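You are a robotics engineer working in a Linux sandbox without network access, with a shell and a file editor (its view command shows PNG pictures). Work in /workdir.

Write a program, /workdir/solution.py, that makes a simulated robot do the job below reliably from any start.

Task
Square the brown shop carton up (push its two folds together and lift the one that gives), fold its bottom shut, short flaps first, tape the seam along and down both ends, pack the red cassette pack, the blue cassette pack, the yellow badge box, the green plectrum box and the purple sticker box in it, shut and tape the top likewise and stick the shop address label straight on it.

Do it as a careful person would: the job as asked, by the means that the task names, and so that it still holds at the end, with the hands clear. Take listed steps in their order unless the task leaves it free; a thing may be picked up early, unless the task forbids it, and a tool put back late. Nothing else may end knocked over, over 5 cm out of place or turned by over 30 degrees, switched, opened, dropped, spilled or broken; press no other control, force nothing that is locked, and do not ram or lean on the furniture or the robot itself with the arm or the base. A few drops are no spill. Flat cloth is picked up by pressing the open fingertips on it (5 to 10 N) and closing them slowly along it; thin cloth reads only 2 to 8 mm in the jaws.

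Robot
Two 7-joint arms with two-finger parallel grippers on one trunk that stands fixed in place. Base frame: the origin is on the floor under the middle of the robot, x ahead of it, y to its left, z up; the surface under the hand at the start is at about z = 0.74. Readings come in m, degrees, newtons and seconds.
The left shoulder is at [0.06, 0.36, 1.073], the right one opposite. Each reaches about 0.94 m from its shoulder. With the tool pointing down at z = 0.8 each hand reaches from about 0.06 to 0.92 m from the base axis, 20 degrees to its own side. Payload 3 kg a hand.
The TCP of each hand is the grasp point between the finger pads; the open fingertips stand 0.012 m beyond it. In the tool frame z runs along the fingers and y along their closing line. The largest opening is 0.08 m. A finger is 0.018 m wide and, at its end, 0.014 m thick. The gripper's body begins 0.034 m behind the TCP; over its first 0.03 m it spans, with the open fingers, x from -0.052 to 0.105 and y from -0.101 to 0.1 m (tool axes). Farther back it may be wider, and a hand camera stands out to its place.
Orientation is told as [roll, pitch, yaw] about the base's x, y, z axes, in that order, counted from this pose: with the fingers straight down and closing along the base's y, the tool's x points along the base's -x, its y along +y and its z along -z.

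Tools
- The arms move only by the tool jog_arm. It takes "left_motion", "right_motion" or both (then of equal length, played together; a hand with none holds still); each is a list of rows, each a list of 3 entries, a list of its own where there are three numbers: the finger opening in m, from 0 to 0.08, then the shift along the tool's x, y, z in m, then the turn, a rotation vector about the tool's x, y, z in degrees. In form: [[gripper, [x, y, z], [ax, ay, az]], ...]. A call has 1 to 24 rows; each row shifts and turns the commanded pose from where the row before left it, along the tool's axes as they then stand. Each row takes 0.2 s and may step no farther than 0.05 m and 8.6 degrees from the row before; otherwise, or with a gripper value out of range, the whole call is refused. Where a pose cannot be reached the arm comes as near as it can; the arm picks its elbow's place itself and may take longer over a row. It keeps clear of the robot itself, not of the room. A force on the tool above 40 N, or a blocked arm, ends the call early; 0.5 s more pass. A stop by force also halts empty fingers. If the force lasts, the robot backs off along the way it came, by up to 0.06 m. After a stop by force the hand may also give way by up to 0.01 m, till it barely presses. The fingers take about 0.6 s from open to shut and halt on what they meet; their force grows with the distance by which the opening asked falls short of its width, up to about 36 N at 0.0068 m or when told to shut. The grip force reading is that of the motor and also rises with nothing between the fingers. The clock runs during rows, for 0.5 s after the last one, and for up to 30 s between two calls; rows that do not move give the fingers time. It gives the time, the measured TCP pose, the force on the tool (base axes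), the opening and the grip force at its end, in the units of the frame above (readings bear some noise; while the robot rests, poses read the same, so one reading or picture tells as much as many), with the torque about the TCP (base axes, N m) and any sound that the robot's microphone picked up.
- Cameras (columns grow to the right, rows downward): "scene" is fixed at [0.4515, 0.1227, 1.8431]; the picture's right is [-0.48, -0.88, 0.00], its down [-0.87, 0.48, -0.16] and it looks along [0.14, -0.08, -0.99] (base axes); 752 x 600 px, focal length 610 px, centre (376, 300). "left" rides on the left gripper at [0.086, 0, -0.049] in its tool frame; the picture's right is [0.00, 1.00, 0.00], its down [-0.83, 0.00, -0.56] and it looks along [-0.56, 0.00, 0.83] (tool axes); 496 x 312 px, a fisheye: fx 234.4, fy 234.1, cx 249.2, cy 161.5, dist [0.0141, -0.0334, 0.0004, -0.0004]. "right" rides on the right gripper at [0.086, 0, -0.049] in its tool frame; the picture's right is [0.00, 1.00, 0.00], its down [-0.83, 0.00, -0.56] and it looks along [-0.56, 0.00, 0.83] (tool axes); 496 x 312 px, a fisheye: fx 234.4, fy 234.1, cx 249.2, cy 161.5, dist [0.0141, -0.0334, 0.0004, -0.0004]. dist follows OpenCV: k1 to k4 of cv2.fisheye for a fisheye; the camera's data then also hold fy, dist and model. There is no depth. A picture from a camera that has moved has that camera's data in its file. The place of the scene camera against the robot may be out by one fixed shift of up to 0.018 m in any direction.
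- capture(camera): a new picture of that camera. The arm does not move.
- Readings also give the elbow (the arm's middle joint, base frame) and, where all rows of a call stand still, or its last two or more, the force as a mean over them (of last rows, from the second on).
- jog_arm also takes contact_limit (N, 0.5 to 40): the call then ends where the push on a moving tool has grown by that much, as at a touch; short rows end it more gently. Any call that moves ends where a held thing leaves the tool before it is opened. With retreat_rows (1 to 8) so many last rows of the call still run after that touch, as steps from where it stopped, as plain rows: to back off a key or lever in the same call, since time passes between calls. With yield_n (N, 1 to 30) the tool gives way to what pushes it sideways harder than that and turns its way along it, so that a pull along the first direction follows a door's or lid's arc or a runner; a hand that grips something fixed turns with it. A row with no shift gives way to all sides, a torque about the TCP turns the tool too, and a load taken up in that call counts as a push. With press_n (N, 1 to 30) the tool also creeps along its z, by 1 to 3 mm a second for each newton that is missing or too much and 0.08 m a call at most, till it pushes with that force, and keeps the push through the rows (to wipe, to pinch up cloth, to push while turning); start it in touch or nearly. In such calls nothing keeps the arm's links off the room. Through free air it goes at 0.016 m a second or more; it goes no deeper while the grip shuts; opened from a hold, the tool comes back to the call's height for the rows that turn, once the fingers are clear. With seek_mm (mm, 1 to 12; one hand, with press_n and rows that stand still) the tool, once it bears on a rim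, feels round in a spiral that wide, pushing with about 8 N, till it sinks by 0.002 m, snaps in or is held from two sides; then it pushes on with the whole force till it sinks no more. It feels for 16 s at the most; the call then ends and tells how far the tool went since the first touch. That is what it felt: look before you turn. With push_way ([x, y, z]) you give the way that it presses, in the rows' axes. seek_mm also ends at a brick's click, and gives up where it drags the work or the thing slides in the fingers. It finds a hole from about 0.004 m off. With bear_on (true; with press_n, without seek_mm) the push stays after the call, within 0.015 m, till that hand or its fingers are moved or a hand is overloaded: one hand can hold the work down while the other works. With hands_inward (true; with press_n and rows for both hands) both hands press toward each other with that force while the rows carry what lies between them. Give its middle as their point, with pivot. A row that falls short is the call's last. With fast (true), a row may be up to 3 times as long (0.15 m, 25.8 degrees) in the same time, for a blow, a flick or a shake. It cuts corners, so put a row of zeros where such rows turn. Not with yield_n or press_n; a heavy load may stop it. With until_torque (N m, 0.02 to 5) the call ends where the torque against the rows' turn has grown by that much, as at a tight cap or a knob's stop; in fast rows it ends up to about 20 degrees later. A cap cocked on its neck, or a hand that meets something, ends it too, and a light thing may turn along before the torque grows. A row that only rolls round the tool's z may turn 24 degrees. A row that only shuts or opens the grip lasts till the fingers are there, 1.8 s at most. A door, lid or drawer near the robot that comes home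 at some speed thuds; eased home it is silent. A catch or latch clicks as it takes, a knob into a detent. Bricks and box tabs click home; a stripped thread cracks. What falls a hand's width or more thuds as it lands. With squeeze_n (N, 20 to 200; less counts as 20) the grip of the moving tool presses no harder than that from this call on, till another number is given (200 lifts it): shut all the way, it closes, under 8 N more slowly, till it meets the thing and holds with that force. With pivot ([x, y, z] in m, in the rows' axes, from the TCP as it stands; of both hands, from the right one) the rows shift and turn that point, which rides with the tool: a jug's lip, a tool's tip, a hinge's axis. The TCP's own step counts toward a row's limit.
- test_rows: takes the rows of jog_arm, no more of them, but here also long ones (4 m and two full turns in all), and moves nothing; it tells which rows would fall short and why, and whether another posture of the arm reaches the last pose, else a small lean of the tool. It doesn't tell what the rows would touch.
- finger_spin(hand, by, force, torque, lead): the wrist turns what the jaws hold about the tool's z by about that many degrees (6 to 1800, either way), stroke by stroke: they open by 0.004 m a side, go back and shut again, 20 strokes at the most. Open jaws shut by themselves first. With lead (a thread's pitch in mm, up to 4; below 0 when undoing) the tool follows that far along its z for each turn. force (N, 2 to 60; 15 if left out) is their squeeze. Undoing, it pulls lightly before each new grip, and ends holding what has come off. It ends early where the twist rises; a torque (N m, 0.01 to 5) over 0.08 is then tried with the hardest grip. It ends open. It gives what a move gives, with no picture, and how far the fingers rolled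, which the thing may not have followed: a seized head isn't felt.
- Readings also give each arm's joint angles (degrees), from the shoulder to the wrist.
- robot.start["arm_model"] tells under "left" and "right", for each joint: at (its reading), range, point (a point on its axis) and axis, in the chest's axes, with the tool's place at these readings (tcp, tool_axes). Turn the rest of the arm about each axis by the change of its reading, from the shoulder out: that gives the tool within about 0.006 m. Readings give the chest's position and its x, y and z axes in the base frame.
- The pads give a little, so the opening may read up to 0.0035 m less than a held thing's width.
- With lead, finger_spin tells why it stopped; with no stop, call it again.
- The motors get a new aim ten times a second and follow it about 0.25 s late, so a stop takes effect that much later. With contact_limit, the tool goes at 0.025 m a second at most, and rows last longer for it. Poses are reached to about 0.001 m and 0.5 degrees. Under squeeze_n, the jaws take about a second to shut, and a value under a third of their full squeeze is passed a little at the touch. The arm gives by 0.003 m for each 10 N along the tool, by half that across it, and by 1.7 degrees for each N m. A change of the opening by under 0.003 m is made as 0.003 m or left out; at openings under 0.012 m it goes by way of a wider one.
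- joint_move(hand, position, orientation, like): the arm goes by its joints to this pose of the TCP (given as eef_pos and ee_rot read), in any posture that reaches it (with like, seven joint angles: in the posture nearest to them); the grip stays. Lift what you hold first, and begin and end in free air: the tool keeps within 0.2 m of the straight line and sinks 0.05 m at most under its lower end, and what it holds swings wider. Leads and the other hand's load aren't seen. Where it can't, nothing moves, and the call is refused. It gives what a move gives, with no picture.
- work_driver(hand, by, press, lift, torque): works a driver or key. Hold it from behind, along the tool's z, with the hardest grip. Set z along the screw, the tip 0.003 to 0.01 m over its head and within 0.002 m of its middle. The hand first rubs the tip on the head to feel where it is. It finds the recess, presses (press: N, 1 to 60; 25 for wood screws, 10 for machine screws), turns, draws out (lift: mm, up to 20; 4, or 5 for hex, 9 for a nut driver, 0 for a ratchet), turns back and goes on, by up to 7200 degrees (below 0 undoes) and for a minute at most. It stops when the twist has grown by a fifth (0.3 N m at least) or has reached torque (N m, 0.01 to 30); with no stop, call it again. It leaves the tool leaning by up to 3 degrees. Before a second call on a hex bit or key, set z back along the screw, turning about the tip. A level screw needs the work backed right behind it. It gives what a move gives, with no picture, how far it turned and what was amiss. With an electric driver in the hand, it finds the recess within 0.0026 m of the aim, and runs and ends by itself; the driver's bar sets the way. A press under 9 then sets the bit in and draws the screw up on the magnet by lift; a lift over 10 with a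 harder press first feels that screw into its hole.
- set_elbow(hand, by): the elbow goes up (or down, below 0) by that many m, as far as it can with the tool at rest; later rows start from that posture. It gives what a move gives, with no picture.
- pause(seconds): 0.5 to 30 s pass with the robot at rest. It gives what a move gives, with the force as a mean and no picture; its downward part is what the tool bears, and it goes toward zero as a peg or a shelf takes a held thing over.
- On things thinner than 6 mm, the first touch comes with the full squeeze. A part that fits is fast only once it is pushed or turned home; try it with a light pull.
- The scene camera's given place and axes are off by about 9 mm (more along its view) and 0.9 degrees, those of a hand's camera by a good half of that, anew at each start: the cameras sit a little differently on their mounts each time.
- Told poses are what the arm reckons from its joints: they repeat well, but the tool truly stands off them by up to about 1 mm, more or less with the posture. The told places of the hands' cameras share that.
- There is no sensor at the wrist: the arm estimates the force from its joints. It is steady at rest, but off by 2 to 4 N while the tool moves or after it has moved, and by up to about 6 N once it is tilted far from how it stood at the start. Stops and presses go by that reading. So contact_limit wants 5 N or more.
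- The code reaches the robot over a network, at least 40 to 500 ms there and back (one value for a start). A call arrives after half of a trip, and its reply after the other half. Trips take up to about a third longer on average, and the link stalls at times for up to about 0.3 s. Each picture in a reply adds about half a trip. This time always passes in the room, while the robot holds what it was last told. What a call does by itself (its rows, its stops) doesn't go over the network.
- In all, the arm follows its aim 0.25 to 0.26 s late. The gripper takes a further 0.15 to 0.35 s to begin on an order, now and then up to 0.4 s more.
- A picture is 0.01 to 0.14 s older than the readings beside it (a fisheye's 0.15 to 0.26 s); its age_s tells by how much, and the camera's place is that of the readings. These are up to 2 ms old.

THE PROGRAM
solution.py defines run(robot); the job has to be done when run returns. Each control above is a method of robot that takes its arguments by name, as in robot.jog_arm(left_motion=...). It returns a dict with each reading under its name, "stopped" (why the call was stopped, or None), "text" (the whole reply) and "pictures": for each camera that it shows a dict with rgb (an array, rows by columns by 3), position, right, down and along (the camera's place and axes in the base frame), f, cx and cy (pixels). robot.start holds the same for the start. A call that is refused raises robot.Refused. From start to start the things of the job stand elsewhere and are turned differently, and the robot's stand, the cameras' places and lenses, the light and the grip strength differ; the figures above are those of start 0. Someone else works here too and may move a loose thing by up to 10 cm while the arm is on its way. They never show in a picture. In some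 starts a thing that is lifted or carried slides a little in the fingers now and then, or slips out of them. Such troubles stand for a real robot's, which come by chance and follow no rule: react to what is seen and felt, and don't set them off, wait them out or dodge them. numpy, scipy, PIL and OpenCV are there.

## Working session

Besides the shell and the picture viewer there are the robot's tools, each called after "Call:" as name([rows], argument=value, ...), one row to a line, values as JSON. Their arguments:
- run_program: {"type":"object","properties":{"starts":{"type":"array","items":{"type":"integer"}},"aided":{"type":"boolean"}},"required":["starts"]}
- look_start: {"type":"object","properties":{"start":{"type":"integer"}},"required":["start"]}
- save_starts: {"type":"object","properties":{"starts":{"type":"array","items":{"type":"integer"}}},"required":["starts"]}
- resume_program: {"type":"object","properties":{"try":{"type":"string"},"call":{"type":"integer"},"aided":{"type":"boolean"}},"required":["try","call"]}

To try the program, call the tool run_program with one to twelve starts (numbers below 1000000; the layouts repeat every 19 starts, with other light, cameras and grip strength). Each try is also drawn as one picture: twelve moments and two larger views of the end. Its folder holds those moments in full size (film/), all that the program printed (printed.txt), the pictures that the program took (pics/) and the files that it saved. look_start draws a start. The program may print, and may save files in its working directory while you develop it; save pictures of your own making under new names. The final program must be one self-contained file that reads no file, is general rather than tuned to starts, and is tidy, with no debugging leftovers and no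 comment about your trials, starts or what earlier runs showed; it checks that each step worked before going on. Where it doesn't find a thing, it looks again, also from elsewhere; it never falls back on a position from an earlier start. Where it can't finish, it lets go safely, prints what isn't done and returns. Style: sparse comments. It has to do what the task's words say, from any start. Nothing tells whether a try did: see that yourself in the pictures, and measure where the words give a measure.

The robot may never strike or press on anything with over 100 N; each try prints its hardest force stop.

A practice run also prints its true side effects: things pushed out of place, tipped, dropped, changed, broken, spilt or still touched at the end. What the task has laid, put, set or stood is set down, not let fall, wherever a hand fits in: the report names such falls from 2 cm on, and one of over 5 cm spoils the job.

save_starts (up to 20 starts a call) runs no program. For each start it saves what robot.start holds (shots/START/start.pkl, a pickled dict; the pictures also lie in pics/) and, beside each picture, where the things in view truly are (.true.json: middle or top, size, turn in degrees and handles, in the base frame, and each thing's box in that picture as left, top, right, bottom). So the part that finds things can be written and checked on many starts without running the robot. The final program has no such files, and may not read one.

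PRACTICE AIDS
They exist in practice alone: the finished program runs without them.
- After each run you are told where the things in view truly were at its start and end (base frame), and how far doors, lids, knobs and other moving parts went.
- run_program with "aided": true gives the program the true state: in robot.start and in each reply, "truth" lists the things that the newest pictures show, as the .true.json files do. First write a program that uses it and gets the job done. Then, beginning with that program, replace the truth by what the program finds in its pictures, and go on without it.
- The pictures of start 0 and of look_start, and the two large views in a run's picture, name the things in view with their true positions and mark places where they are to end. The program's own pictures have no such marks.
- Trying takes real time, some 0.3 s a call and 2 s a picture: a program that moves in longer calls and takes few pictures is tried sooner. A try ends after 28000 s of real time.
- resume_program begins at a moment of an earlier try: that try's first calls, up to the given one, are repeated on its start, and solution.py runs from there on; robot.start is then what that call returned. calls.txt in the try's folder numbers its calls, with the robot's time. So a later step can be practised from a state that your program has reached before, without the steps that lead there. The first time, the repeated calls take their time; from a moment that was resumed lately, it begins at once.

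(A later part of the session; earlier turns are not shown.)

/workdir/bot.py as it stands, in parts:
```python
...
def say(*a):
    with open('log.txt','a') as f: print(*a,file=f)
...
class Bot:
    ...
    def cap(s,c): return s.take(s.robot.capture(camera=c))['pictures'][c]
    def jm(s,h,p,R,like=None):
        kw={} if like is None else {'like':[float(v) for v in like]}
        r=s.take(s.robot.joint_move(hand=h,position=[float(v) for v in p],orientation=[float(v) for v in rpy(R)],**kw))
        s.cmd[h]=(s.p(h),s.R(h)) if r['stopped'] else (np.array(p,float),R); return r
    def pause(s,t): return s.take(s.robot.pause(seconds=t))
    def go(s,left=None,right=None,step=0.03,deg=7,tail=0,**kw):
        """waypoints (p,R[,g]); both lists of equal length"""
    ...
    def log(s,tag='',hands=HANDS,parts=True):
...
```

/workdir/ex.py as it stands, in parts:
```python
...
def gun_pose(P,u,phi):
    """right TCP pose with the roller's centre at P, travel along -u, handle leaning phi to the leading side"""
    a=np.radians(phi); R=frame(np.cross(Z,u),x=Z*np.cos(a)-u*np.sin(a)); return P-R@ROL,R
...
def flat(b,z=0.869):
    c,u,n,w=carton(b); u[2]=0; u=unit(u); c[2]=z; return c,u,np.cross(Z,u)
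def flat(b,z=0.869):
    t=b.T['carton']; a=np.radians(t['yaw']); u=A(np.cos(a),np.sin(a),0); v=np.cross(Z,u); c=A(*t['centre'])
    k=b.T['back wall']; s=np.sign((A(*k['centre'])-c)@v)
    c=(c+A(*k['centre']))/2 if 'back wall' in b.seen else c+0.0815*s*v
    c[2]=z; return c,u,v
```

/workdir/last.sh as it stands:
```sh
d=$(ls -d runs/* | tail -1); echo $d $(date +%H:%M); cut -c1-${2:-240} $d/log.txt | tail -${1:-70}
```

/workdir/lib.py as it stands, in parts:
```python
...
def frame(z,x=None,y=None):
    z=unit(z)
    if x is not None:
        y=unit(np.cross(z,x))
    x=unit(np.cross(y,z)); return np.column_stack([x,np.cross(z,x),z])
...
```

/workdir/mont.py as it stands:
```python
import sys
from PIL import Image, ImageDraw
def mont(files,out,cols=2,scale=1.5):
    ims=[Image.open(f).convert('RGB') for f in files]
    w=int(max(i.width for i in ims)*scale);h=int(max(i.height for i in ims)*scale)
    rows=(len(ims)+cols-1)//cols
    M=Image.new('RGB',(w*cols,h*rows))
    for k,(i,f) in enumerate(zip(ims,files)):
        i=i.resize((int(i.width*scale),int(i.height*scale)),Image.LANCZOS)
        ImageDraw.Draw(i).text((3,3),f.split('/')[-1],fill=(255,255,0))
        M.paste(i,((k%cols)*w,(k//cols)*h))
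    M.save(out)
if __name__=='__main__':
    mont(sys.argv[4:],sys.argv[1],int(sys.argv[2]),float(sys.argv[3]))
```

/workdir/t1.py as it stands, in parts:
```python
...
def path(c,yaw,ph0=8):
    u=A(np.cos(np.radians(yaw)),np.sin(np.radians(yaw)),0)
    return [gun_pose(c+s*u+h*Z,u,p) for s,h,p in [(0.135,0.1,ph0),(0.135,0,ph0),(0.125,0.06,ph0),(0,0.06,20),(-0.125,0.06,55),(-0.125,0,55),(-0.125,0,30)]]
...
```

```bash
cd /workdir; ./last.sh 70 160; d=$(ls -d runs/* | tail -1); tail -1 $d/calls.txt; python3 mont.py v/a.png 2 1.4 $(ls $d/pics/*left.png | tail -4)
```

```text
runs/037_start17 23:36
[ 0.459 -0.078  0.869] [ 0.05233596 -0.99862953  0.        ]
212.5 s.04 |L 455,-4,933 F-2,1,21 w28 |R 459,-127,1110 F2,-4,14 w22 heard: rip
    L90 R90 F90 B90 [0.377, -0.08, 0.869] -87.0 90 [-0.18, -0.42, 0.69]
   off left 0.0099 []
214.1 left up |L 454,-5,936 F-0,-0,2 w29 |R 459,-127,1109 F2,-4,14 w22
    L90 R90 F90 B90 [0.377, -0.08, 0.869] -87.0 90 [-0.1, -0.3, 0.71]
221.1 left away |L 583,403,1036 F-4,1,2 w80 |R 459,-127,1109 F2,-2,13 w22
    L90 R90 F90 B90 [0.377, -0.08, 0.869] -87.0 90 [-0.07, -0.37, 0.43]
224.8 s0.0 |L 583,403,1036 F-4,1,2 w80 |R 455,-50,1106 F1,-3,12 w22 heard: rip, rip
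    L90 R90 F90 B90 [0.377, -0.08, 0.869] -87.0 90 [-0.68, -0.58, 0.48]
229.6 s-0.05 |L 583,403,1035 F-4,0,2 w80 |R 449,59,1081 F2,-0,-2 w23 heard: rip, rip, rip
    L90 R90 F90 B90 [0.377, -0.08, 0.869] -87.0 90 [-0.14, -0.67, 0.46]
233.8 s-0.1 |L 583,403,1035 F-4,1,2 w80 |R 444,146,1053 F4,-2,0 w23 heard: rip, rip, rip
    L90 R90? F90 B90 [0.377, -0.08, 0.869] -87.0 90 [-0.39, -0.72, 0.62]
235.4 s-0.113 |L 583,403,1035 F-4,1,2 w80 |R 444,159,1053 F2,-2,-0 w23
    L90 R90? F90 B90 [0.377, -0.08, 0.869] -87.0 90 [-0.14, -0.51, 0.58]
237.0 corner |L 583,403,1035 F-4,1,2 w80 |R 444,164,1052 F1,-0,1 w23
    L90 R90? F90 B90 [0.377, -0.08, 0.869] -87.0 90 [-0.29, -0.71, 0.45]
238.4 corner |L 583,403,1035 F-4,-0,1 w80 |R 444,168,1049 F1,-2,-4 w22
    L90 R90? F90 B90 [0.377, -0.082, 0.869] -86.0 90 [0.2, -0.41, 0.64]
239.8 corner |L 583,403,1035 F-4,0,2 w80 |R 444,170,1044 F2,-3,-4 w22
    L90 R90? F90 B90 [0.377, -0.082, 0.869] -86.0 90 [0.04, -0.64, 0.59]
241.6 h0.035 |L 583,403,1035 F-4,0,2 w80 |R 444,170,1029 F3,-2,-4 w22
    L90 R90? F90 B90 [0.377, -0.082, 0.869] -86.0 90 [0.08, -0.69, 0.73]
243.2 h0.02 |L 583,403,1035 F-4,0,2 w80 |R 443,170,1014 F3,-2,-5 w22
    L90 R90? F90 B90 [0.377, -0.082, 0.869] -86.0 90 [0.18, -0.54, 0.63]
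245.0 h0.003 |L 583,403,1035 F-4,0,2 w80 |R 444,170,997 F2,-0,-3 w22
    L90 R90? F90 B90 [0.377, -0.082, 0.869] -86.0 90 [0.23, -0.48, 0.57]
247.3 ph45 |L 583,403,1035 F-3,0,2 w80 |R 445,149,1016 F2,-1,-4 w22
    L90 R90? F90 B90 [0.377, -0.082, 0.869] -86.0 90 [0.07, -0.42, 0.39]
249.3 ph38 |L 583,403,1035 F-3,-0,2 w80 |R 445,129,1028 F2,-0,-4 w22
    L90 R90? F90 B90 [0.377, -0.082, 0.869] -86.0 90 [-0.11, -0.57, 0.35]
251.3 ph30 |L 583,403,1035 F-3,1,1 w80 |R 447,107,1037 F2,-1,-2 w22 heard: snap
    L90 R90 F90 B90 [0.377, -0.084, 0.869] -86.0 90 [-0.09, -0.29, 0.52]
253.3 ph22 |L 583,403,1035 F-3,0,1 w80 |R 448,82,1044 F3,-3,-4 w22
    L90 R90 F90 B90 [0.377, -0.093, 0.869] -86.0 90 [0.1, -0.61, 0.68]
254.8 d0.01 |L 583,403,1035 F-4,1,1 w80 |R 447,90,1044 F2,-3,-4 w22
    L90 R90 F90 B90 [0.377, -0.093, 0.869] -86.0 90 [0.14, -0.7, 0.72]
256.6 d0.03 |L 583,403,1035 F-3,0,1 w80 |R 446,110,1044 F3,-2,-5 w22
    L90 R90? F90 B90 [0.377, -0.093, 0.869] -86.0 90 [0.13, -0.76, 0.49]
258.8 d0.06 |L 583,403,1035 F-3,0,2 w80 |R 445,140,1044 F2,-2,-4 w22
    L90 R90? F90 B90 [0.377, -0.093, 0.869] -86.0 90 [0.22, -0.76, 0.58]
153 259.1 s capture
```

View /workdir/v/a.png

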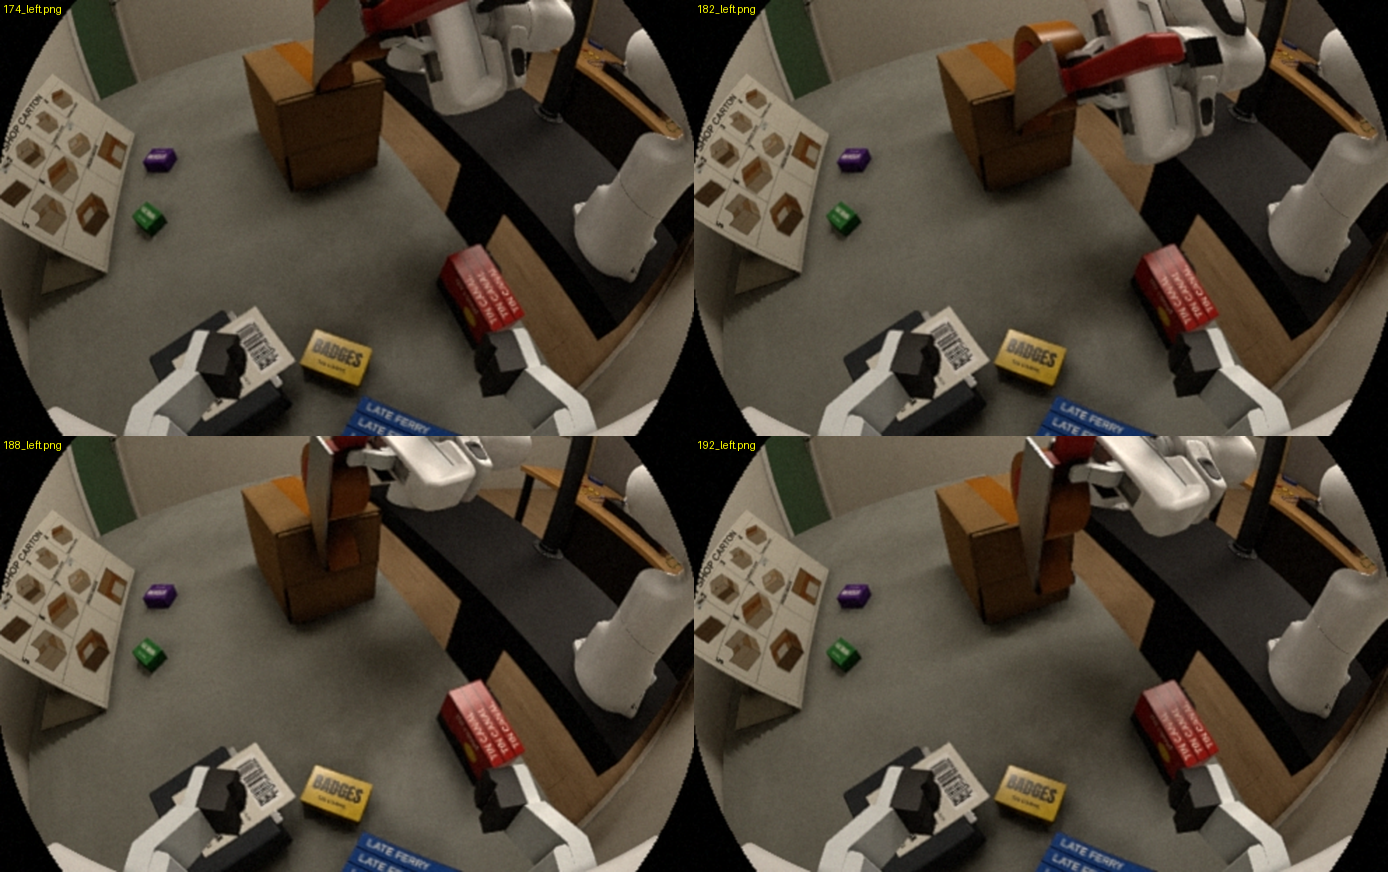

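```bash
cd /workdir; cat > solution.py <<'E'
import sys; sys.path.insert(0,'/workdir')
from ex import *
def run(robot):
    b=Bot(robot); b.g['right']=0.0
    c,u,v=flat(b); say(c,u)
    p,R=b.cmd['right']
    b.go(right=[(p+0.15*Z,R),(p+0.15*Z+0.3*u+0.06*v,R)])
    b.go(left=(c-0.23*u-0.04*Z+0.03*v,frame(u-0.1*Z,x=Z))); b.cap('left')
    b.go(left=(c-0.22*u+0.02*Z+0.12*v,frame(u-0.9*v-0.1*Z,x=Z))); b.cap('left')
    b.pause(20); b.log('w'); b.cap('left')
E
```

```text
(no output)
```

Call:
resume_program(try="037_start17", call=153, aided=true)

```text
start 17: the program ran to its end; ended at 289 s after 7 calls; force stops 0; side effects: shop gun is still touched; picture: runs/038_start17/film.png
truly, at the start (base frame, m): brown shop carton middle [0.472, 0.066, 0.742], turned -92.0 degrees; red cassette pack middle [0.381, 0.33, 0.775], turned -93.0 degrees; brown shop carton inside top [0.43, 0.068, 0.823], turned -92.0 degrees; blue cassette pack middle [0.549, 0.438, 0.775], turned 129.0 degrees; yellow badge box middle [0.57, 0.323, 0.757], turned 136.0 degrees; green plectrum box middle [0.79, -0.01, 0.753], turned 125.0 degrees; purple sticker box middle [0.768, -0.171, 0.755], turned -30.0 degrees; shop address label middle [0.677, 0.302, 0.815], turned -74.0 degrees; brown shop carton back top flap middle [0.555, -0.097, 0.751], turned to 0.0 degrees (shut 90.0, open 0.0); brown shop carton back wall middle [0.466, -0.094, 0.751], turned to 178.0 degrees (shut 90.0, open 0.0); brown shop carton right top flap middle [0.55, -0.127, 0.745], turned to -0.0 degrees (shut 90.0, open 0.0); brown shop carton right wall middle [0.465, -0.124, 0.745], turned to 2.0 degrees (shut 90.0, open 0.0); brown shop carton front top flap middle [0.561, 0.063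, 0.742], turned to 0.0 degrees (shut 90.0, open 0.0); brown shop carton left top flap middle [0.558, 0.093, 0.748], turned to 0.0 degrees (shut 90.0, open 0.0); brown shop carton left wall middle [0.473, 0.096, 0.748], turned to 2.0 degrees (shut 90.0, open 0.0); brown shop carton back bottom flap middle [0.377, -0.09, 0.751], turned to 0.0 degrees (shut 90.0, open 0.0)
truly, at the end (base frame, m): brown shop carton middle [0.377, -0.093, 0.869], turned -86.0 degrees; red cassette pack middle [0.381, 0.33, 0.775], turned -93.0 degrees; brown shop carton inside top [0.459, -0.087, 0.911], turned -86.0 degrees; blue cassette pack middle [0.549, 0.438, 0.775], turned 129.0 degrees; yellow badge box middle [0.57, 0.323, 0.757], turned 136.0 degrees; green plectrum box middle [0.79, -0.01, 0.753], turned 125.0 degrees; purple sticker box middle [0.768, -0.171, 0.755], turned -30.0 degrees; shop address label middle [0.677, 0.302, 0.815], turned -74.0 degrees; red tape gun middle [0.528, -0.184, 1.168], turned -88.0 degrees; brown shop carton left wall middle [0.451, 0.022, 0.869], turned to 87.8 degrees (shut 90.0, open 0.0); brown shop carton left top flap middle [0.451, 0.022, 0.784], turned to -0.0 degrees (shut 90.0, open 0.0); brown shop carton left bottom flap middle [0.452, -0.019, 0.913], turned to 90.0 degrees (shut 90.0, open 0.0); brown shop carton back wall middle [0.541, -0.087, 0.869], turned to 92.2 degrees (shut 90.0, open 0.0); brown shop carton back bottom flap middle [0.5, -0.09, 0.917], turned to 90.3 degrees (shut 90.0, open 0.0); label feeder middle [0.702, 0.31, 0.777], turned -74.0 degrees; brown shop carton back top flap middle [0.54, -0.087, 0.78], turned to 1.2 degrees (shut 90.0, open 0.0)
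truly, parts that move: brown shop carton back top flap turns from 90 (shut) to 0 (open) degrees: 0 at the start, 0 to 1.9 on the way, 1.2 at the end; brown shop carton back wall turns from 90 (shut) to 0 (open) degrees: 178 at the start, 92.2 to 178 on the way, 92.2 at the end; brown shop carton right top flap turns from 90 (shut) to 0 (open) degrees: -0 at the start, -0 to -0 on the way, 0 at the end; brown shop carton right wall turns from 90 (shut) to 0 (open) degrees: 2 at the start, 2 to 87.8 on the way, 87.8 at the end; brown shop carton front top flap turns from 90 (shut) to 0 (open) degrees: 0 at the start, 0 to 0.9 on the way, 0.9 at the end; brown shop carton left top flap turns from 90 (shut) to 0 (open) degrees: 0 at the start, 0 to 0 on the way, -0 at the end; brown shop carton left wall turns from 90 (shut) to 0 (open) degrees: 2 at the start, 2 to 87.8 on the way, 87.8 at the end; brown shop carton back bottom flap turns from 90 (shut) to 0 (open) degrees: 0 at the start, 0 to 90.3 on the way, 90.3 at the end
```

```bash
cd /workdir; ./last.sh 70 160; d=$(ls -d runs/* | tail -1); tail -1 $d/calls.txt; python3 mont.py v/a.png 2 1.6 $(ls $d/pics/*left.png | tail -3|head -2)
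```

```text
runs/038_start17 23:38
[ 0.459 -0.09   0.869] [ 0.06975647 -0.99756405  0.        ]
288.6 w |L 564,138,887 F-3,2,2 w80 |R 526,-155,1194 F3,-2,-4 w22 | BB90 BT1 BW92 LB90 LT-0 LW88 in[0.459, -0.087, 0.911] -86.0
160 288.7 s capture
```

View /workdir/v/a.png

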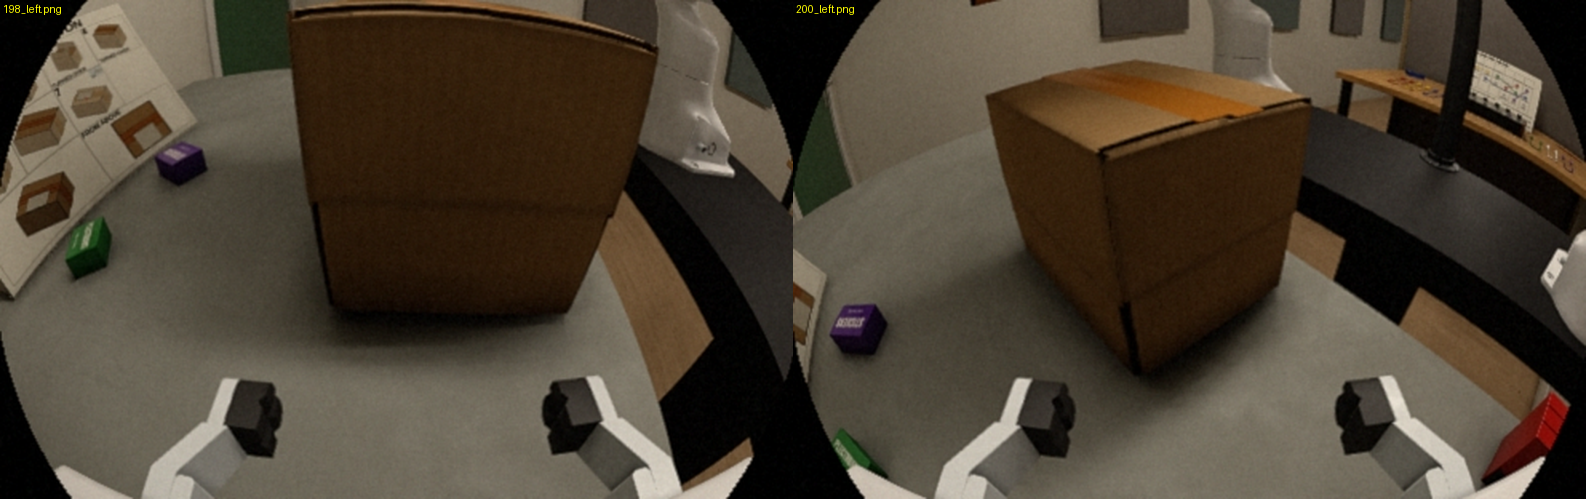

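```bash
cd /workdir
cat > solution.py <<'E'
import sys; sys.path.insert(0,'/workdir')
from ex import *
def run(robot):
    b=Bot(robot); b.g['right']=0.0; b.cmd['left']=(b.cmd['left'][0]-0.0099*Z,b.cmd['left'][1])
    st=lambda t:(b.log(t,parts=False),say('   ',b.T['carton']['centre'],b.T['carton']['yaw'],b.r['right_wrist_torque']))
    c,u,v=flat(b)
    G=lambda s,h,phi:gun_pose(c+s*u+h*Z,u,phi)
    ph=8
    b.jm('right',*G(0.135,0.1,ph),like=[20,-42,3,164,-146,37,-34])
    b.go(right=G(0.135,0.0,ph),step=0.02,tail=2); st('near')
    b.go(right=G(0.120,0.0,ph),step=0.005,tail=2); st('touch')
    b.go(right=G(0.120,0.051,ph),step=0.01,tail=2); st('up')
    b.go(right=[G(0.113+r*np.cos(a),0.051+r*np.sin(a),ph) for a,r in zip(np.radians([30,60,90]),[0.008,0.009,0.009])],step=0.004,tail=2); st('corner')
    b.go(right=G(0.045,0.060,ph),step=0.01,tail=2); st('top')
    p,R=b.cmd['left']; RV=frame(-Z,x=-u)
    b.go(left=[(p+0.03*Z,R),(p+0.08*Z+0.2*v,RV)],step=0.02); st('left away')
    for s,ph in [(0.0,25),(-0.05,45),(-0.1,55)]:
        b.go(right=G(s,0.060,ph),step=0.01,deg=3,tail=2); st(f's{s}')
    top=c+0.063*Z+0.05*u
    b.go(left=[(top+0.08*Z+0.2*v,RV,0.07),(top+0.08*Z,RV),(top+0.008*Z,RV)]); st('over'); say(b.r['left_joint angles'],b.r['left_elbow'],b.r['right_joint angles'])
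    b.go(left=(top-0.006*Z,RV),step=0.004,tail=2); st('hold'); b.cap('scene')
    b.go(right=[G(-0.113+r*np.cos(a),0.051+r*np.sin(a),55) for a,r in zip(np.radians([90,120,150,180]),[0.009,0.009,0.008,0.008])],step=0.004,tail=2); st('corner')
    for h in [0.025,0.0]:
        b.go(right=G(-0.121,h,55),step=0.01,tail=2); st(f'h{h}')
    for ph in [48,42,38,34,30]:
        b.go(right=G(-0.123,0.0,ph),step=0.005,deg=3,tail=2); st(f'ph{ph}')
        if 'snap' in b.r['text']: break
    b.go(right=G(-0.16,0.0,40),step=0.01); st('off')
    b.go(left=[(top+0.08*Z,RV),(top+0.08*Z+0.2*v,RV)]); 
    b.go(right=[G(-0.16,0.15,40),G(0.1,0.15,20)])
    b.go(left=[(c-0.25*u+0.1*Z+0.2*v,RV),(c-0.22*u+0.02*Z+0.12*v,frame(u-0.9*v-0.1*Z,x=Z))]); b.cap('left')
E
```

```text
(no output)
```

Call:
resume_program(try="033_start17", call=111, aided=true)

```text
start 17: the program crashed; ended at 245 s after 24 calls; force stops 0; side effects: shop gun is still touched; picture: runs/039_start17/film.png
truly, at the start (base frame, m): brown shop carton middle [0.472, 0.066, 0.742], turned -92.0 degrees; red cassette pack middle [0.381, 0.33, 0.775], turned -93.0 degrees; brown shop carton inside top [0.43, 0.068, 0.823], turned -92.0 degrees; blue cassette pack middle [0.549, 0.438, 0.775], turned 129.0 degrees; yellow badge box middle [0.57, 0.323, 0.757], turned 136.0 degrees; green plectrum box middle [0.79, -0.01, 0.753], turned 125.0 degrees; purple sticker box middle [0.768, -0.171, 0.755], turned -30.0 degrees; shop address label middle [0.677, 0.302, 0.815], turned -74.0 degrees; brown shop carton back top flap middle [0.555, -0.097, 0.751], turned to 0.0 degrees (shut 90.0, open 0.0); brown shop carton back wall middle [0.466, -0.094, 0.751], turned to 178.0 degrees (shut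 90.0, open 0.0); brown shop carton right top flap middle [0.55, -0.127, 0.745], turned to -0.0 degrees (shut 90.0, open 0.0); brown shop carton right wall middle [0.465, -0.124, 0.745], turned to 2.0 degrees (shut 90.0, open 0.0); brown shop carton front top flap middle [0.561, 0.063, 0.742], turned to 0.0 degrees (shut 90.0, open 0.0); brown shop carton left top flap middle [0.558, 0.093, 0.748], turned to 0.0 degrees (shut 90.0, open 0.0); brown shop carton left wall middle [0.473, 0.096, 0.748], turned to 2.0 degrees (shut 90.0, open 0.0); brown shop carton back bottom flap middle [0.377, -0.09, 0.751], turned to 0.0 degrees (shut 90.0, open 0.0)
truly, at the end (base frame, m): brown shop carton middle [0.378, -0.081, 0.869], turned -86.0 degrees; brown shop carton inside top [0.46, -0.076, 0.911], turned -86.0 degrees; blue cassette pack middle [0.549, 0.438, 0.775], turned 129.0 degrees; yellow badge box middle [0.57, 0.323, 0.757], turned 136.0 degrees; green plectrum box middle [0.79, -0.01, 0.753], turned 125.0 degrees; purple sticker box middle [0.768, -0.171, 0.755], turned -30.0 degrees; shop address label middle [0.677, 0.302, 0.815], turned -74.0 degrees; red tape gun middle [0.45, 0.134, 1.069], turned -75.0 degrees; brown shop carton back bottom flap middle [0.501, -0.08, 0.917], turned to 90.3 degrees (shut 90.0, open 0.0); brown shop carton back wall middle [0.542, -0.077, 0.869], turned to 92.2 degrees (shut 90.0, open 0.0); brown shop carton right bottom flap middle [0.466, -0.15, 0.913], turned to 90.0 degrees (shut 90.0, open 0.0); brown shop carton left bottom flap middle [0.454, -0.008, 0.913], turned to 90.0 degrees (shut 90.0, open 0.0); brown shop carton right wall middle [0.467, -0.191, 0.869], turned to 87.8 degrees (shut 90.0, open 0.0);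 brown shop carton left wall middle [0.453, 0.032, 0.869], turned to 87.8 degrees (shut 90.0, open 0.0); brown shop carton front bottom flap middle [0.419, -0.079, 0.917], turned to 90.3 degrees (shut 90.0, open 0.0); brown shop carton back top flap middle [0.54, -0.077, 0.78], turned to 1.9 degrees (shut 90.0, open 0.0)
truly, parts that move: brown shop carton back top flap turns from 90 (shut) to 0 (open) degrees: 0 at the start, 0 to 2.6 on the way, 1.9 at the end; brown shop carton back wall turns from 90 (shut) to 0 (open) degrees: 178 at the start, 92.2 to 178 on the way, 92.2 at the end; brown shop carton right top flap turns from 90 (shut) to 0 (open) degrees: -0 at the start, -0 to -0 on the way, 0 at the end; brown shop carton right wall turns from 90 (shut) to 0 (open) degrees: 2 at the start, 2 to 87.8 on the way, 87.8 at the end; brown shop carton front top flap turns from 90 (shut) to 0 (open) degrees: 0 at the start, 0 to 0 on the way, 0 at the end; brown shop carton left top flap turns from 90 (shut) to 0 (open) degrees: 0 at the start, 0 to 0 on the way, -0 at the end; brown shop carton left wall turns from 90 (shut) to 0 (open) degrees: 2 at the start, 2 to 87.8 on the way, 87.8 at the end; brown shop carton back bottom flap turns from 90 (shut) to 0 (open) degrees: 0 at the start, 0 to 90.3 on the way, 90.3 at the end
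Traceback (most recent call last):
  File "solution.py", line 30, in run
    b.go(right=[G(-0.16,0.15,40),G(0.1,0.15,20)])
    ~~~~^^^^^^^^^^^^^^^^^^^^^^^^^^^^^^^^^^^^^^^^^
  File "/workdir/bot.py", line 64, in go
    if s.strict and e>0.012 and 'press_n' not in kw: s.log('abort'); say(s.r[h+'_joint angles']); raise Abort()
                                                                                                  ^^^^^^^^^^^^^
bot.Abort
```

```bash
cd /workdir; ./last.sh 70 160; d=$(ls -d runs/* | tail -1); tail -1 $d/calls.txt; python3 mont.py v/a.png 2 1.1 $(ls $d/pics/*.png | tail -2)
```

```text
runs/039_start17 23:43
195.5 near |L 456,-4,933 F-1,1,21 w28 |R 464,-222,1047 F2,-2,-2 w22
    [0.377, -0.08, 0.869] -87.0 [0.1, -0.46, 0.63]
197.1 touch |L 456,-4,933 F-1,1,21 w28 |R 463,-208,1047 F1,-5,-4 w22 heard: rip
    [0.377, -0.08, 0.869] -87.0 [-0.6, -0.54, 0.3]
199.3 up |L 455,-4,933 F-1,1,21 w28 |R 463,-207,1099 F2,-4,-2 w22
    [0.377, -0.08, 0.869] -87.0 [-0.29, -0.5, 0.62]
201.3 corner |L 455,-4,933 F-1,1,21 w28 |R 463,-200,1108 F3,-4,1 w22 heard: rip
    [0.377, -0.08, 0.869] -87.0 [-0.37, -0.7, 0.63]
203.7 top |L 455,-4,933 F-1,1,21 w28 |R 459,-131,1109 F2,-3,5 w22 heard: rip
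    [0.377, -0.08, 0.869] -87.0 [-0.14, -0.38, 0.6]
206.9 left away |L 654,5,1002 F-0,-2,0 w29 |R 460,-131,1109 F2,-2,6 w22
    [0.377, -0.08, 0.869] -87.0 [0.04, -0.45, 0.6]
209.9 s0.0 |L 654,5,1002 F-1,0,2 w29 |R 454,-34,1103 F2,-3,4 w22 the left forearm leant on something, up to 18 N heard: rip
    [0.379, -0.08, 0.869] -87.0 [-0.4, -0.4, 0.7]
213.1 s-0.05 |L 654,6,1002 F-1,0,2 w29 |R 449,72,1077 F2,-1,0 w22
    [0.378, -0.08, 0.869] -87.0 [-0.38, -0.42, 0.4]
215.7 s-0.1 |L 654,6,1002 F-1,-1,1 w29 |R 444,146,1057 F2,-3,-1 w22 heard: snap
    [0.378, -0.08, 0.869] -87.0 [-0.39, -0.73, 0.62]
219.3 over |L 460,-127,939 F-1,-1,2 w69 |R 444,146,1057 F3,-2,-0 w22
    [0.378, -0.08, 0.869] -87.0 [-0.45, -0.44, 0.71]
[45.9, 22.8, 5.1, 107.7, -2.5, 50.0, -34.6] [0.193, 0.2131, 1.3329] [36.6, 17.0, 33.1, 124.4, -114.2, 80.7, -96.5]
221.1 hold |L 461,-128,931 F-3,2,10 w69 |R 444,146,1057 F4,-2,-1 w22
    [0.378, -0.08, 0.869] -87.0 [-0.43, -0.56, 0.82]
224.4 corner |L 461,-128,931 F-1,-0,9 w69 |R 444,168,1048 F2,0,-2 w22
    [0.379, -0.081, 0.869] -87.0 [0.24, -0.48, 0.56]
226.5 h0.025 |L 461,-129,931 F-2,-0,11 w69 |R 444,167,1021 F3,1,-2 w22
    [0.378, -0.082, 0.869] -86.0 [0.52, -0.3, 0.59]
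228.4 h0.0 |L 461,-129,931 F-2,-1,11 w69 |R 444,168,997 F3,1,-3 w22
    [0.378, -0.082, 0.869] -86.0 [0.48, -0.41, 0.73]
230.4 ph48 |L 461,-129,931 F-2,-1,11 w69 |R 445,152,1011 F3,-1,-3 w22
    [0.378, -0.082, 0.869] -86.0 [0.14, -0.35, 0.48]
232.2 ph42 |L 461,-129,931 F-2,-2,11 w69 |R 445,138,1022 F3,1,-3 w22
    [0.378, -0.082, 0.869] -86.0 [0.5, -0.56, 0.47]
233.8 ph38 |L 461,-129,931 F-2,-2,11 w69 |R 446,127,1028 F3,2,-3 w22
    [0.378, -0.082, 0.869] -86.0 [0.51, -0.53, 0.46]
235.4 ph34 |L 461,-129,931 F-2,-2,11 w69 |R 447,116,1034 F2,3,-3 w22
    [0.378, -0.082, 0.869] -86.0 [0.78, -0.34, 0.46]
237.0 ph30 |L 461,-129,931 F-2,-2,11 w69 |R 447,105,1040 F1,4,-1 w22
    [0.378, -0.082, 0.869] -86.0 [0.52, -0.57, 0.56]
239.0 off |L 461,-129,931 F-2,-2,11 w69 |R 443,168,1025 F3,-1,-4 w22
    [0.378, -0.082, 0.869] -86.0 [0.14, -0.62, 0.4]
   off right 0.3365 ['right hand out of reach, approached as far as the arm can: row 3 (row 3: the arm would meet the other arm; short by 0.03 m and 0.0 degrees
245.1 abort |L 661,-118,1010 F-0,-1,2 w69 |R 444,168,1085 F3,-1,-5 w22 | BB90 BW92 FB90 LB90 LW88 RB90 RW88 in[0.46, -0.076, 0.911] -86.0 right hand out of reac
[-1.7, 55.7, 83.0, 124.4, -144.4, 109.9, -105.0]
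135 245.1 s jog_arm
```

View /workdir/v/a.png

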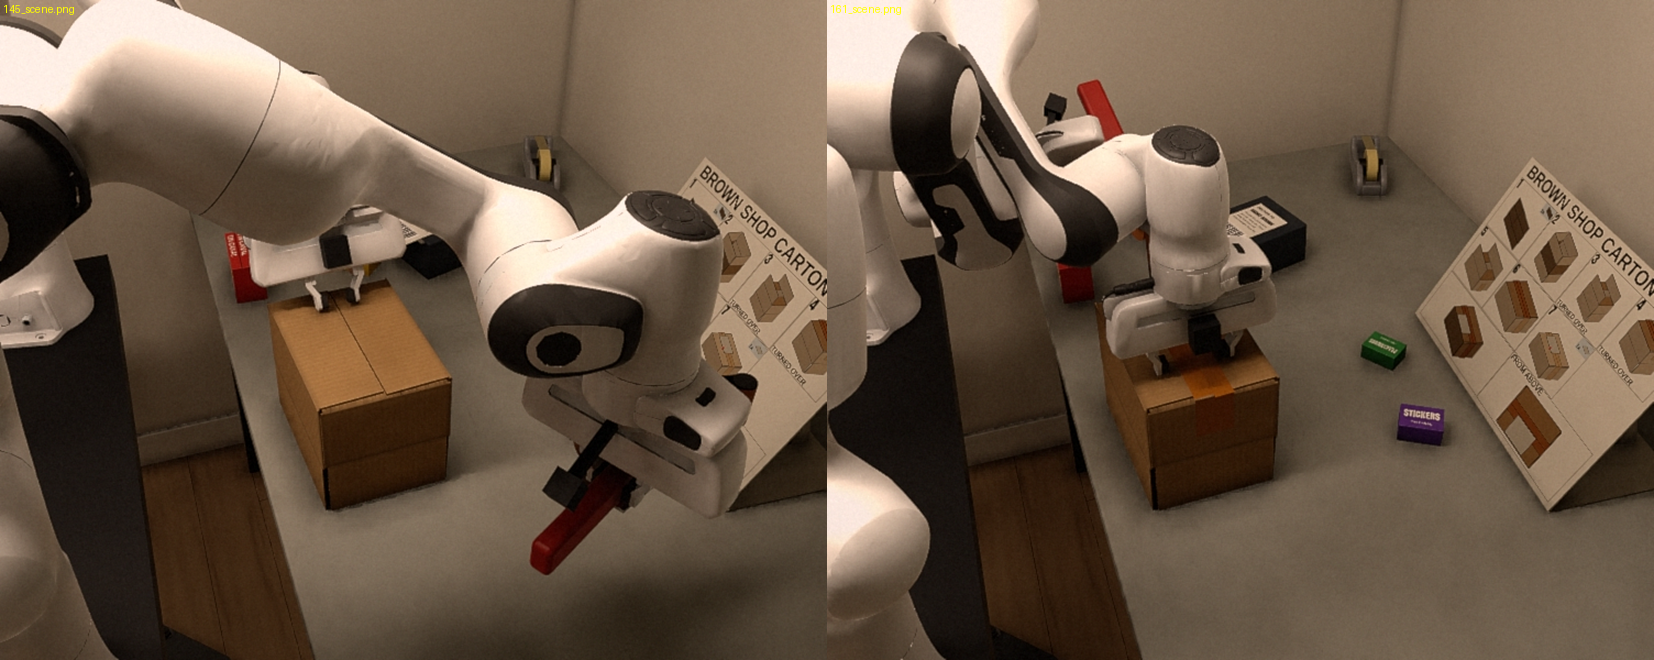

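```bash
cd /workdir; grep -n -E " 23[3-7]\." runs/037_start17/calls.txt; cat > solution.py <<'E'
import sys; sys.path.insert(0,'/workdir')
from ex import *
def run(robot):
    b=Bot(robot); b.g['right']=0.0; b.cap('left')
    st=lambda t:(b.log(t,parts=False),say('   ',b.T['carton']['centre'],b.T['carton']['yaw'],b.T['carton']['tilt'],b.r['right_wrist_torque']))
    c,u,v=flat(b)
    G=lambda s,h,phi:gun_pose(c+s*u+h*Z,u,phi)
    b.go(right=[G(-0.113+r*np.cos(a),0.051+r*np.sin(a),55) for a,r in zip(np.radians([120,150,180]),[0.011,0.011,0.011])],step=0.004,tail=2); st('corner')
    for h,s in [(0.025,-0.112),(0.0,-0.1)]:
        b.go(right=G(s,h,55),step=0.005,tail=0); st(f'h{h}')
    c,u,v=flat(b)
    for ph in [45,38,30]:
        b.go(right=G(-0.127,0.0,ph),step=0.005,deg=3,tail=2); st(f'ph{ph}')
    p,R=b.cmd['right']
    b.go(right=[(p-0.03*u,R),(p+0.15*Z-0.03*u,R),(p+0.15*Z+0.2*u+0.06*v,R)])
    b.go(left=(c-0.22*u+0.02*Z+0.12*v,frame(u-0.9*v-0.1*Z,x=Z))); b.cap('left')
E
```

```text
134:134 233.8 s jog_arm
135:135 235.4 s jog_arm
136:136 235.5 s capture
137:137 237.0 s jog_arm
```

Call:
resume_program(try="037_start17", call=136, aided=true)

```text
start 17: the program ran to its end; ended at 254 s after 10 calls; force stops 0; side effects: shop gun is still touched; picture: runs/040_start17/film.png
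truly, at the start (base frame, m): brown shop carton middle [0.472, 0.066, 0.742], turned -92.0 degrees; red cassette pack middle [0.381, 0.33, 0.775], turned -93.0 degrees; brown shop carton inside top [0.43, 0.068, 0.823], turned -92.0 degrees; blue cassette pack middle [0.549, 0.438, 0.775], turned 129.0 degrees; yellow badge box middle [0.57, 0.323, 0.757], turned 136.0 degrees; green plectrum box middle [0.79, -0.01, 0.753], turned 125.0 degrees; purple sticker box middle [0.768, -0.171, 0.755], turned -30.0 degrees; shop address label middle [0.677, 0.302, 0.815], turned -74.0 degrees; brown shop carton back top flap middle [0.555, -0.097, 0.751], turned to 0.0 degrees (shut 90.0, open 0.0); brown shop carton back wall middle [0.466, -0.094, 0.751], turned to 178.0 degrees (shut 90.0, open 0.0); brown shop carton right top flap middle [0.55, -0.127, 0.745], turned to -0.0 degrees (shut 90.0, open 0.0); brown shop carton right wall middle [0.465, -0.124, 0.745], turned to 2.0 degrees (shut 90.0, open 0.0); brown shop carton front top flap middle [0.561, 0.063, 0.742], turned to 0.0 degrees (shut 90.0, open 0.0); brown shop carton left top flap middle [0.558, 0.093, 0.748], turned to 0.0 degrees (shut 90.0, open 0.0); brown shop carton left wall middle [0.473, 0.096, 0.748], turned to 2.0 degrees (shut 90.0, open 0.0); brown shop carton back bottom flap middle [0.377, -0.09, 0.751], turned to 0.0 degrees (shut 90.0, open 0.0)
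truly, at the end (base frame, m): brown shop carton middle [0.377, -0.111, 0.869], turned -85.0 degrees; red cassette pack middle [0.381, 0.33, 0.775], turned -93.0 degrees; brown shop carton inside top [0.458, -0.103, 0.911], turned -85.0 degrees; blue cassette pack middle [0.549, 0.438, 0.775], turned 129.0 degrees; yellow badge box middle [0.57, 0.323, 0.757], turned 136.0 degrees; green plectrum box middle [0.79, -0.01, 0.753], turned 125.0 degrees; purple sticker box middle [0.768, -0.171, 0.755], turned -30.0 degrees; red tape gun middle [0.52, -0.143, 1.165], turned -85.0 degrees; brown shop carton left wall middle [0.448, 0.005, 0.869], turned to 87.8 degrees (shut 90.0, open 0.0); brown shop carton left top flap middle [0.448, 0.005, 0.784], turned to -0.0 degrees (shut 90.0, open 0.0); brown shop carton left bottom flap middle [0.45, -0.036, 0.913], turned to 90.0 degrees (shut 90.0, open 0.0); brown shop carton back wall middle [0.54, -0.101, 0.869], turned to 92.2 degrees (shut 90.0, open 0.0); brown shop carton back bottom flap middle [0.5, -0.105, 0.917], turned to 90.3 degrees (shut 90.0, open 0.0); brown shop carton back top flap middle [0.539, -0.102, 0.78], turned to 1.2 degrees (shut 90.0, open 0.0); label feeder middle [0.702, 0.31, 0.777], turned -74.0 degrees; brown shop carton front bottom flap middle [0.417, -0.107, 0.917], turned to 90.3 degrees (shut 90.0, open 0.0)
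truly, parts that move: brown shop carton back top flap turns from 90 (shut) to 0 (open) degrees: 0 at the start, 0 to 1.9 on the way, 1.2 at the end; brown shop carton back wall turns from 90 (shut) to 0 (open) degrees: 178 at the start, 92.2 to 178 on the way, 92.2 at the end; brown shop carton right top flap turns from 90 (shut) to 0 (open) degrees: -0 at the start, -0 to -0 on the way, 0 at the end; brown shop carton right wall turns from 90 (shut) to 0 (open) degrees: 2 at the start, 2 to 87.8 on the way, 87.8 at the end; brown shop carton front top flap turns from 90 (shut) to 0 (open) degrees: 0 at the start, 0 to 0.9 on the way, 0.9 at the end; brown shop carton left top flap turns from 90 (shut) to 0 (open) degrees: 0 at the start, 0 to 0 on the way, -0 at the end; brown shop carton left wall turns from 90 (shut) to 0 (open) degrees: 2 at the start, 2 to 87.8 on the way, 87.8 at the end; brown shop carton back bottom flap turns from 90 (shut) to 0 (open) degrees: 0 at the start, 0 to 90.3 on the way, 90.3 at the end
```

```bash
cd /workdir; ./last.sh 70 160; d=$(ls -d runs/* | tail -1); tail -1 $d/calls.txt; python3 mont.py v/a.png 1 1.3 $(ls $d/pics/*.png | tail -1)
```

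```text
runs/040_start17 23:46
238.0 corner |L 583,403,1035 F-4,1,2 w80 |R 443,170,1048 F3,-2,-4 w22
    [0.377, -0.08, 0.869] -87.0 90 [0.17, -0.61, 0.65]
239.8 h0.025 |L 583,403,1035 F-4,1,2 w80 |R 443,159,1022 F4,-2,-4 w22
    [0.376, -0.094, 0.869] -85.0 90 [0.03, -0.63, 0.37]
241.6 h0.0 |L 583,403,1035 F-4,1,2 w80 |R 443,147,996 F4,-2,-4 w22
    [0.376, -0.106, 0.869] -85.0 90 [0.19, -0.65, 0.71]
244.0 ph45 |L 583,403,1035 F-4,1,1 w80 |R 436,125,1017 F2,-1,-4 w22
    [0.377, -0.107, 0.869] -85.0 90 [0.14, -0.69, 0.36]
246.0 ph38 |L 583,403,1035 F-4,1,1 w80 |R 437,106,1028 F3,-1,-4 w22
    [0.377, -0.107, 0.869] -85.0 90 [-0.01, -0.54, 0.3]
248.0 ph30 |L 583,403,1035 F-3,0,2 w80 |R 439,83,1037 F3,-1,-4 w22
    [0.377, -0.111, 0.869] -85.0 90 [0.3, -0.4, 0.55]
146 254.3 s capture
```

View /workdir/v/a.png

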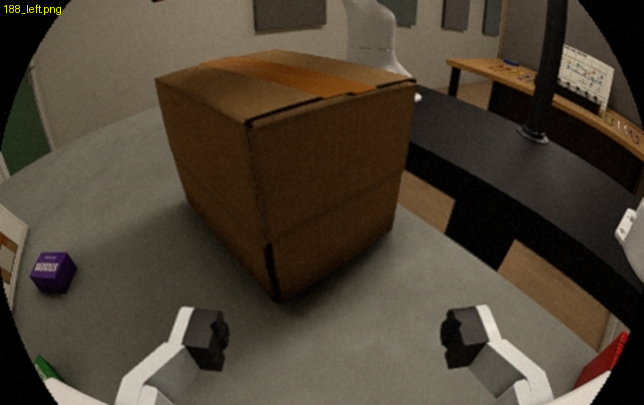

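```bash
cd /workdir
cat > solution.py <<'E'
import sys; sys.path.insert(0,'/workdir')
from ex import *
def run(robot):
    b=Bot(robot); b.g['right']=0.0; b.cmd['left']=(b.cmd['left'][0]-0.0099*Z,b.cmd['left'][1])
    st=lambda t:(b.log(t,parts=False),say('   ',b.T['carton']['centre'],b.T['carton']['yaw'],b.r['right_wrist_torque']))
    c,u,v=flat(b)
    G=lambda s,h,phi:gun_pose(c+s*u+h*Z,u,phi)
    ph=8
    b.jm('right',*G(0.135,0.1,ph),like=[20,-42,3,164,-146,37,-34])
    b.go(right=[G(0.135,0.0,ph)],step=0.02)
    b.go(right=[G(0.120,0.0,ph),G(0.120,0.051,ph)]+[G(0.113+r*np.cos(a),0.051+r*np.sin(a),ph) for a,r in zip(np.radians([30,60,90]),[0.008,0.009,0.009])]+[G(0.045,0.060,ph)],step=0.008,tail=2); st('top')
    p,R=b.cmd['left']; RV=frame(-Z,x=-u); park=c-0.42*u+0.33*Z+0.05*v
    b.go(left=[(p+0.03*Z,R),(p+0.08*Z-0.2*u,RV),(park,RV,0.07)],step=0.03); st('left away')
    for s,ph in [(0.0,25),(-0.05,45),(-0.1,55)]:
        b.go(right=G(s,0.060,ph),step=0.01,deg=3,tail=2); st(f's{s}')
    top=c+0.063*Z+0.06*u
    b.go(left=[(top+0.27*Z+0.03*v,RV),(top+0.008*Z,RV)]); st('over'); say(b.r['left_joint angles'],b.r['left_elbow'],b.r['right_joint angles'])
    b.go(left=(top-0.008*Z,RV),step=0.004,tail=2); st('hold')
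    b.go(right=[G(-0.113+r*np.cos(a),0.051+r*np.sin(a),55) for a,r in zip(np.radians([90,120,150,180]),[0.009,0.009,0.008,0.008])],step=0.004,tail=2); st('corner')
    for h in [0.025,0.0]:
        b.go(right=G(-0.121,h,55),step=0.01,tail=2); st(f'h{h}')
    for ph in [48,42,38,34,30,26]:
        b.go(right=G(-0.123,0.0,ph),step=0.005,deg=3,tail=2); st(f'ph{ph}')
        if 'snap' in b.r['text']: break
    b.go(right=G(-0.16,0.0,50),step=0.01); st('off')
    b.go(left=[(top+0.27*Z+0.03*v,RV),(park,RV)]); st('parked')
    b.go(right=[G(-0.16,0.12,45),G(0.1,0.12,20)]); st('back')
    b.go(left=[(c-0.22*u+0.02*Z+0.12*v,frame(u-0.9*v-0.1*Z,x=Z))]); b.cap('left')
E
```

```text
(no output)
```

Call:
resume_program(try="033_start17", call=111, aided=true)

```text
start 17: the program ran to its end; ended at 249 s after 21 calls; force stops 0; side effects: shop gun is still touched; picture: runs/041_start17/film.png
truly, at the start (base frame, m): brown shop carton middle [0.472, 0.066, 0.742], turned -92.0 degrees; red cassette pack middle [0.381, 0.33, 0.775], turned -93.0 degrees; brown shop carton inside top [0.43, 0.068, 0.823], turned -92.0 degrees; blue cassette pack middle [0.549, 0.438, 0.775], turned 129.0 degrees; yellow badge box middle [0.57, 0.323, 0.757], turned 136.0 degrees; green plectrum box middle [0.79, -0.01, 0.753], turned 125.0 degrees; purple sticker box middle [0.768, -0.171, 0.755], turned -30.0 degrees; shop address label middle [0.677, 0.302, 0.815], turned -74.0 degrees; brown shop carton back top flap middle [0.555, -0.097, 0.751], turned to 0.0 degrees (shut 90.0, open 0.0); brown shop carton back wall middle [0.466, -0.094, 0.751], turned to 178.0 degrees (shut 90.0, open 0.0); brown shop carton right top flap middle [0.55, -0.127, 0.745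], turned to -0.0 degrees (shut 90.0, open 0.0); brown shop carton right wall middle [0.465, -0.124, 0.745], turned to 2.0 degrees (shut 90.0, open 0.0); brown shop carton front top flap middle [0.561, 0.063, 0.742], turned to 0.0 degrees (shut 90.0, open 0.0); brown shop carton left top flap middle [0.558, 0.093, 0.748], turned to 0.0 degrees (shut 90.0, open 0.0); brown shop carton left wall middle [0.473, 0.096, 0.748], turned to 2.0 degrees (shut 90.0, open 0.0); brown shop carton back bottom flap middle [0.377, -0.09, 0.751], turned to 0.0 degrees (shut 90.0, open 0.0)
truly, at the end (base frame, m): brown shop carton middle [0.377, -0.081, 0.869], turned -86.0 degrees; red cassette pack middle [0.381, 0.33, 0.775], turned -93.0 degrees; brown shop carton inside top [0.459, -0.076, 0.911], turned -86.0 degrees; blue cassette pack middle [0.549, 0.438, 0.775], turned 129.0 degrees; yellow badge box middle [0.57, 0.323, 0.757], turned 136.0 degrees; green plectrum box middle [0.79, -0.01, 0.753], turned 125.0 degrees; purple sticker box middle [0.768, -0.171, 0.755], turned -30.0 degrees; red tape gun middle [0.463, -0.177, 1.138], turned -87.0 degrees; brown shop carton left wall middle [0.452, 0.032, 0.869], turned to 87.8 degrees (shut 90.0, open 0.0); brown shop carton left top flap middle [0.452, 0.032, 0.784], turned to -0.0 degrees (shut 90.0, open 0.0); brown shop carton left bottom flap middle [0.453, -0.008, 0.913], turned to 90.0 degrees (shut 90.0, open 0.0); brown shop carton back wall middle [0.541, -0.077, 0.869], turned to 92.2 degrees (shut 90.0, open 0.0); brown shop carton back bottom flap middle [0.5, -0.08, 0.917], turned to 90.3 degrees (shut 90.0, open 0.0); label feeder middle [0.702, 0.31, 0.777], turned -74.0 degrees; brown shop carton right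 bottom flap middle [0.465, -0.15, 0.913], turned to 90.0 degrees (shut 90.0, open 0.0); brown shop carton back top flap middle [0.54, -0.077, 0.78], turned to 1.7 degrees (shut 90.0, open 0.0)
truly, parts that move: brown shop carton back top flap turns from 90 (shut) to 0 (open) degrees: 0 at the start, 0 to 1.7 on the way, 1.7 at the end; brown shop carton back wall turns from 90 (shut) to 0 (open) degrees: 178 at the start, 92.2 to 178 on the way, 92.2 at the end; brown shop carton right top flap turns from 90 (shut) to 0 (open) degrees: -0 at the start, -0 to -0 on the way, 0 at the end; brown shop carton right wall turns from 90 (shut) to 0 (open) degrees: 2 at the start, 2 to 87.8 on the way, 87.8 at the end; brown shop carton front top flap turns from 90 (shut) to 0 (open) degrees: 0 at the start, 0 to 0 on the way, 0 at the end; brown shop carton left top flap turns from 90 (shut) to 0 (open) degrees: 0 at the start, 0 to 0 on the way, -0 at the end; brown shop carton left wall turns from 90 (shut) to 0 (open) degrees: 2 at the start, 2 to 87.8 on the way, 87.8 at the end; brown shop carton back bottom flap turns from 90 (shut) to 0 (open) degrees: 0 at the start, 0 to 90.3 on the way, 90.3 at the end
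```

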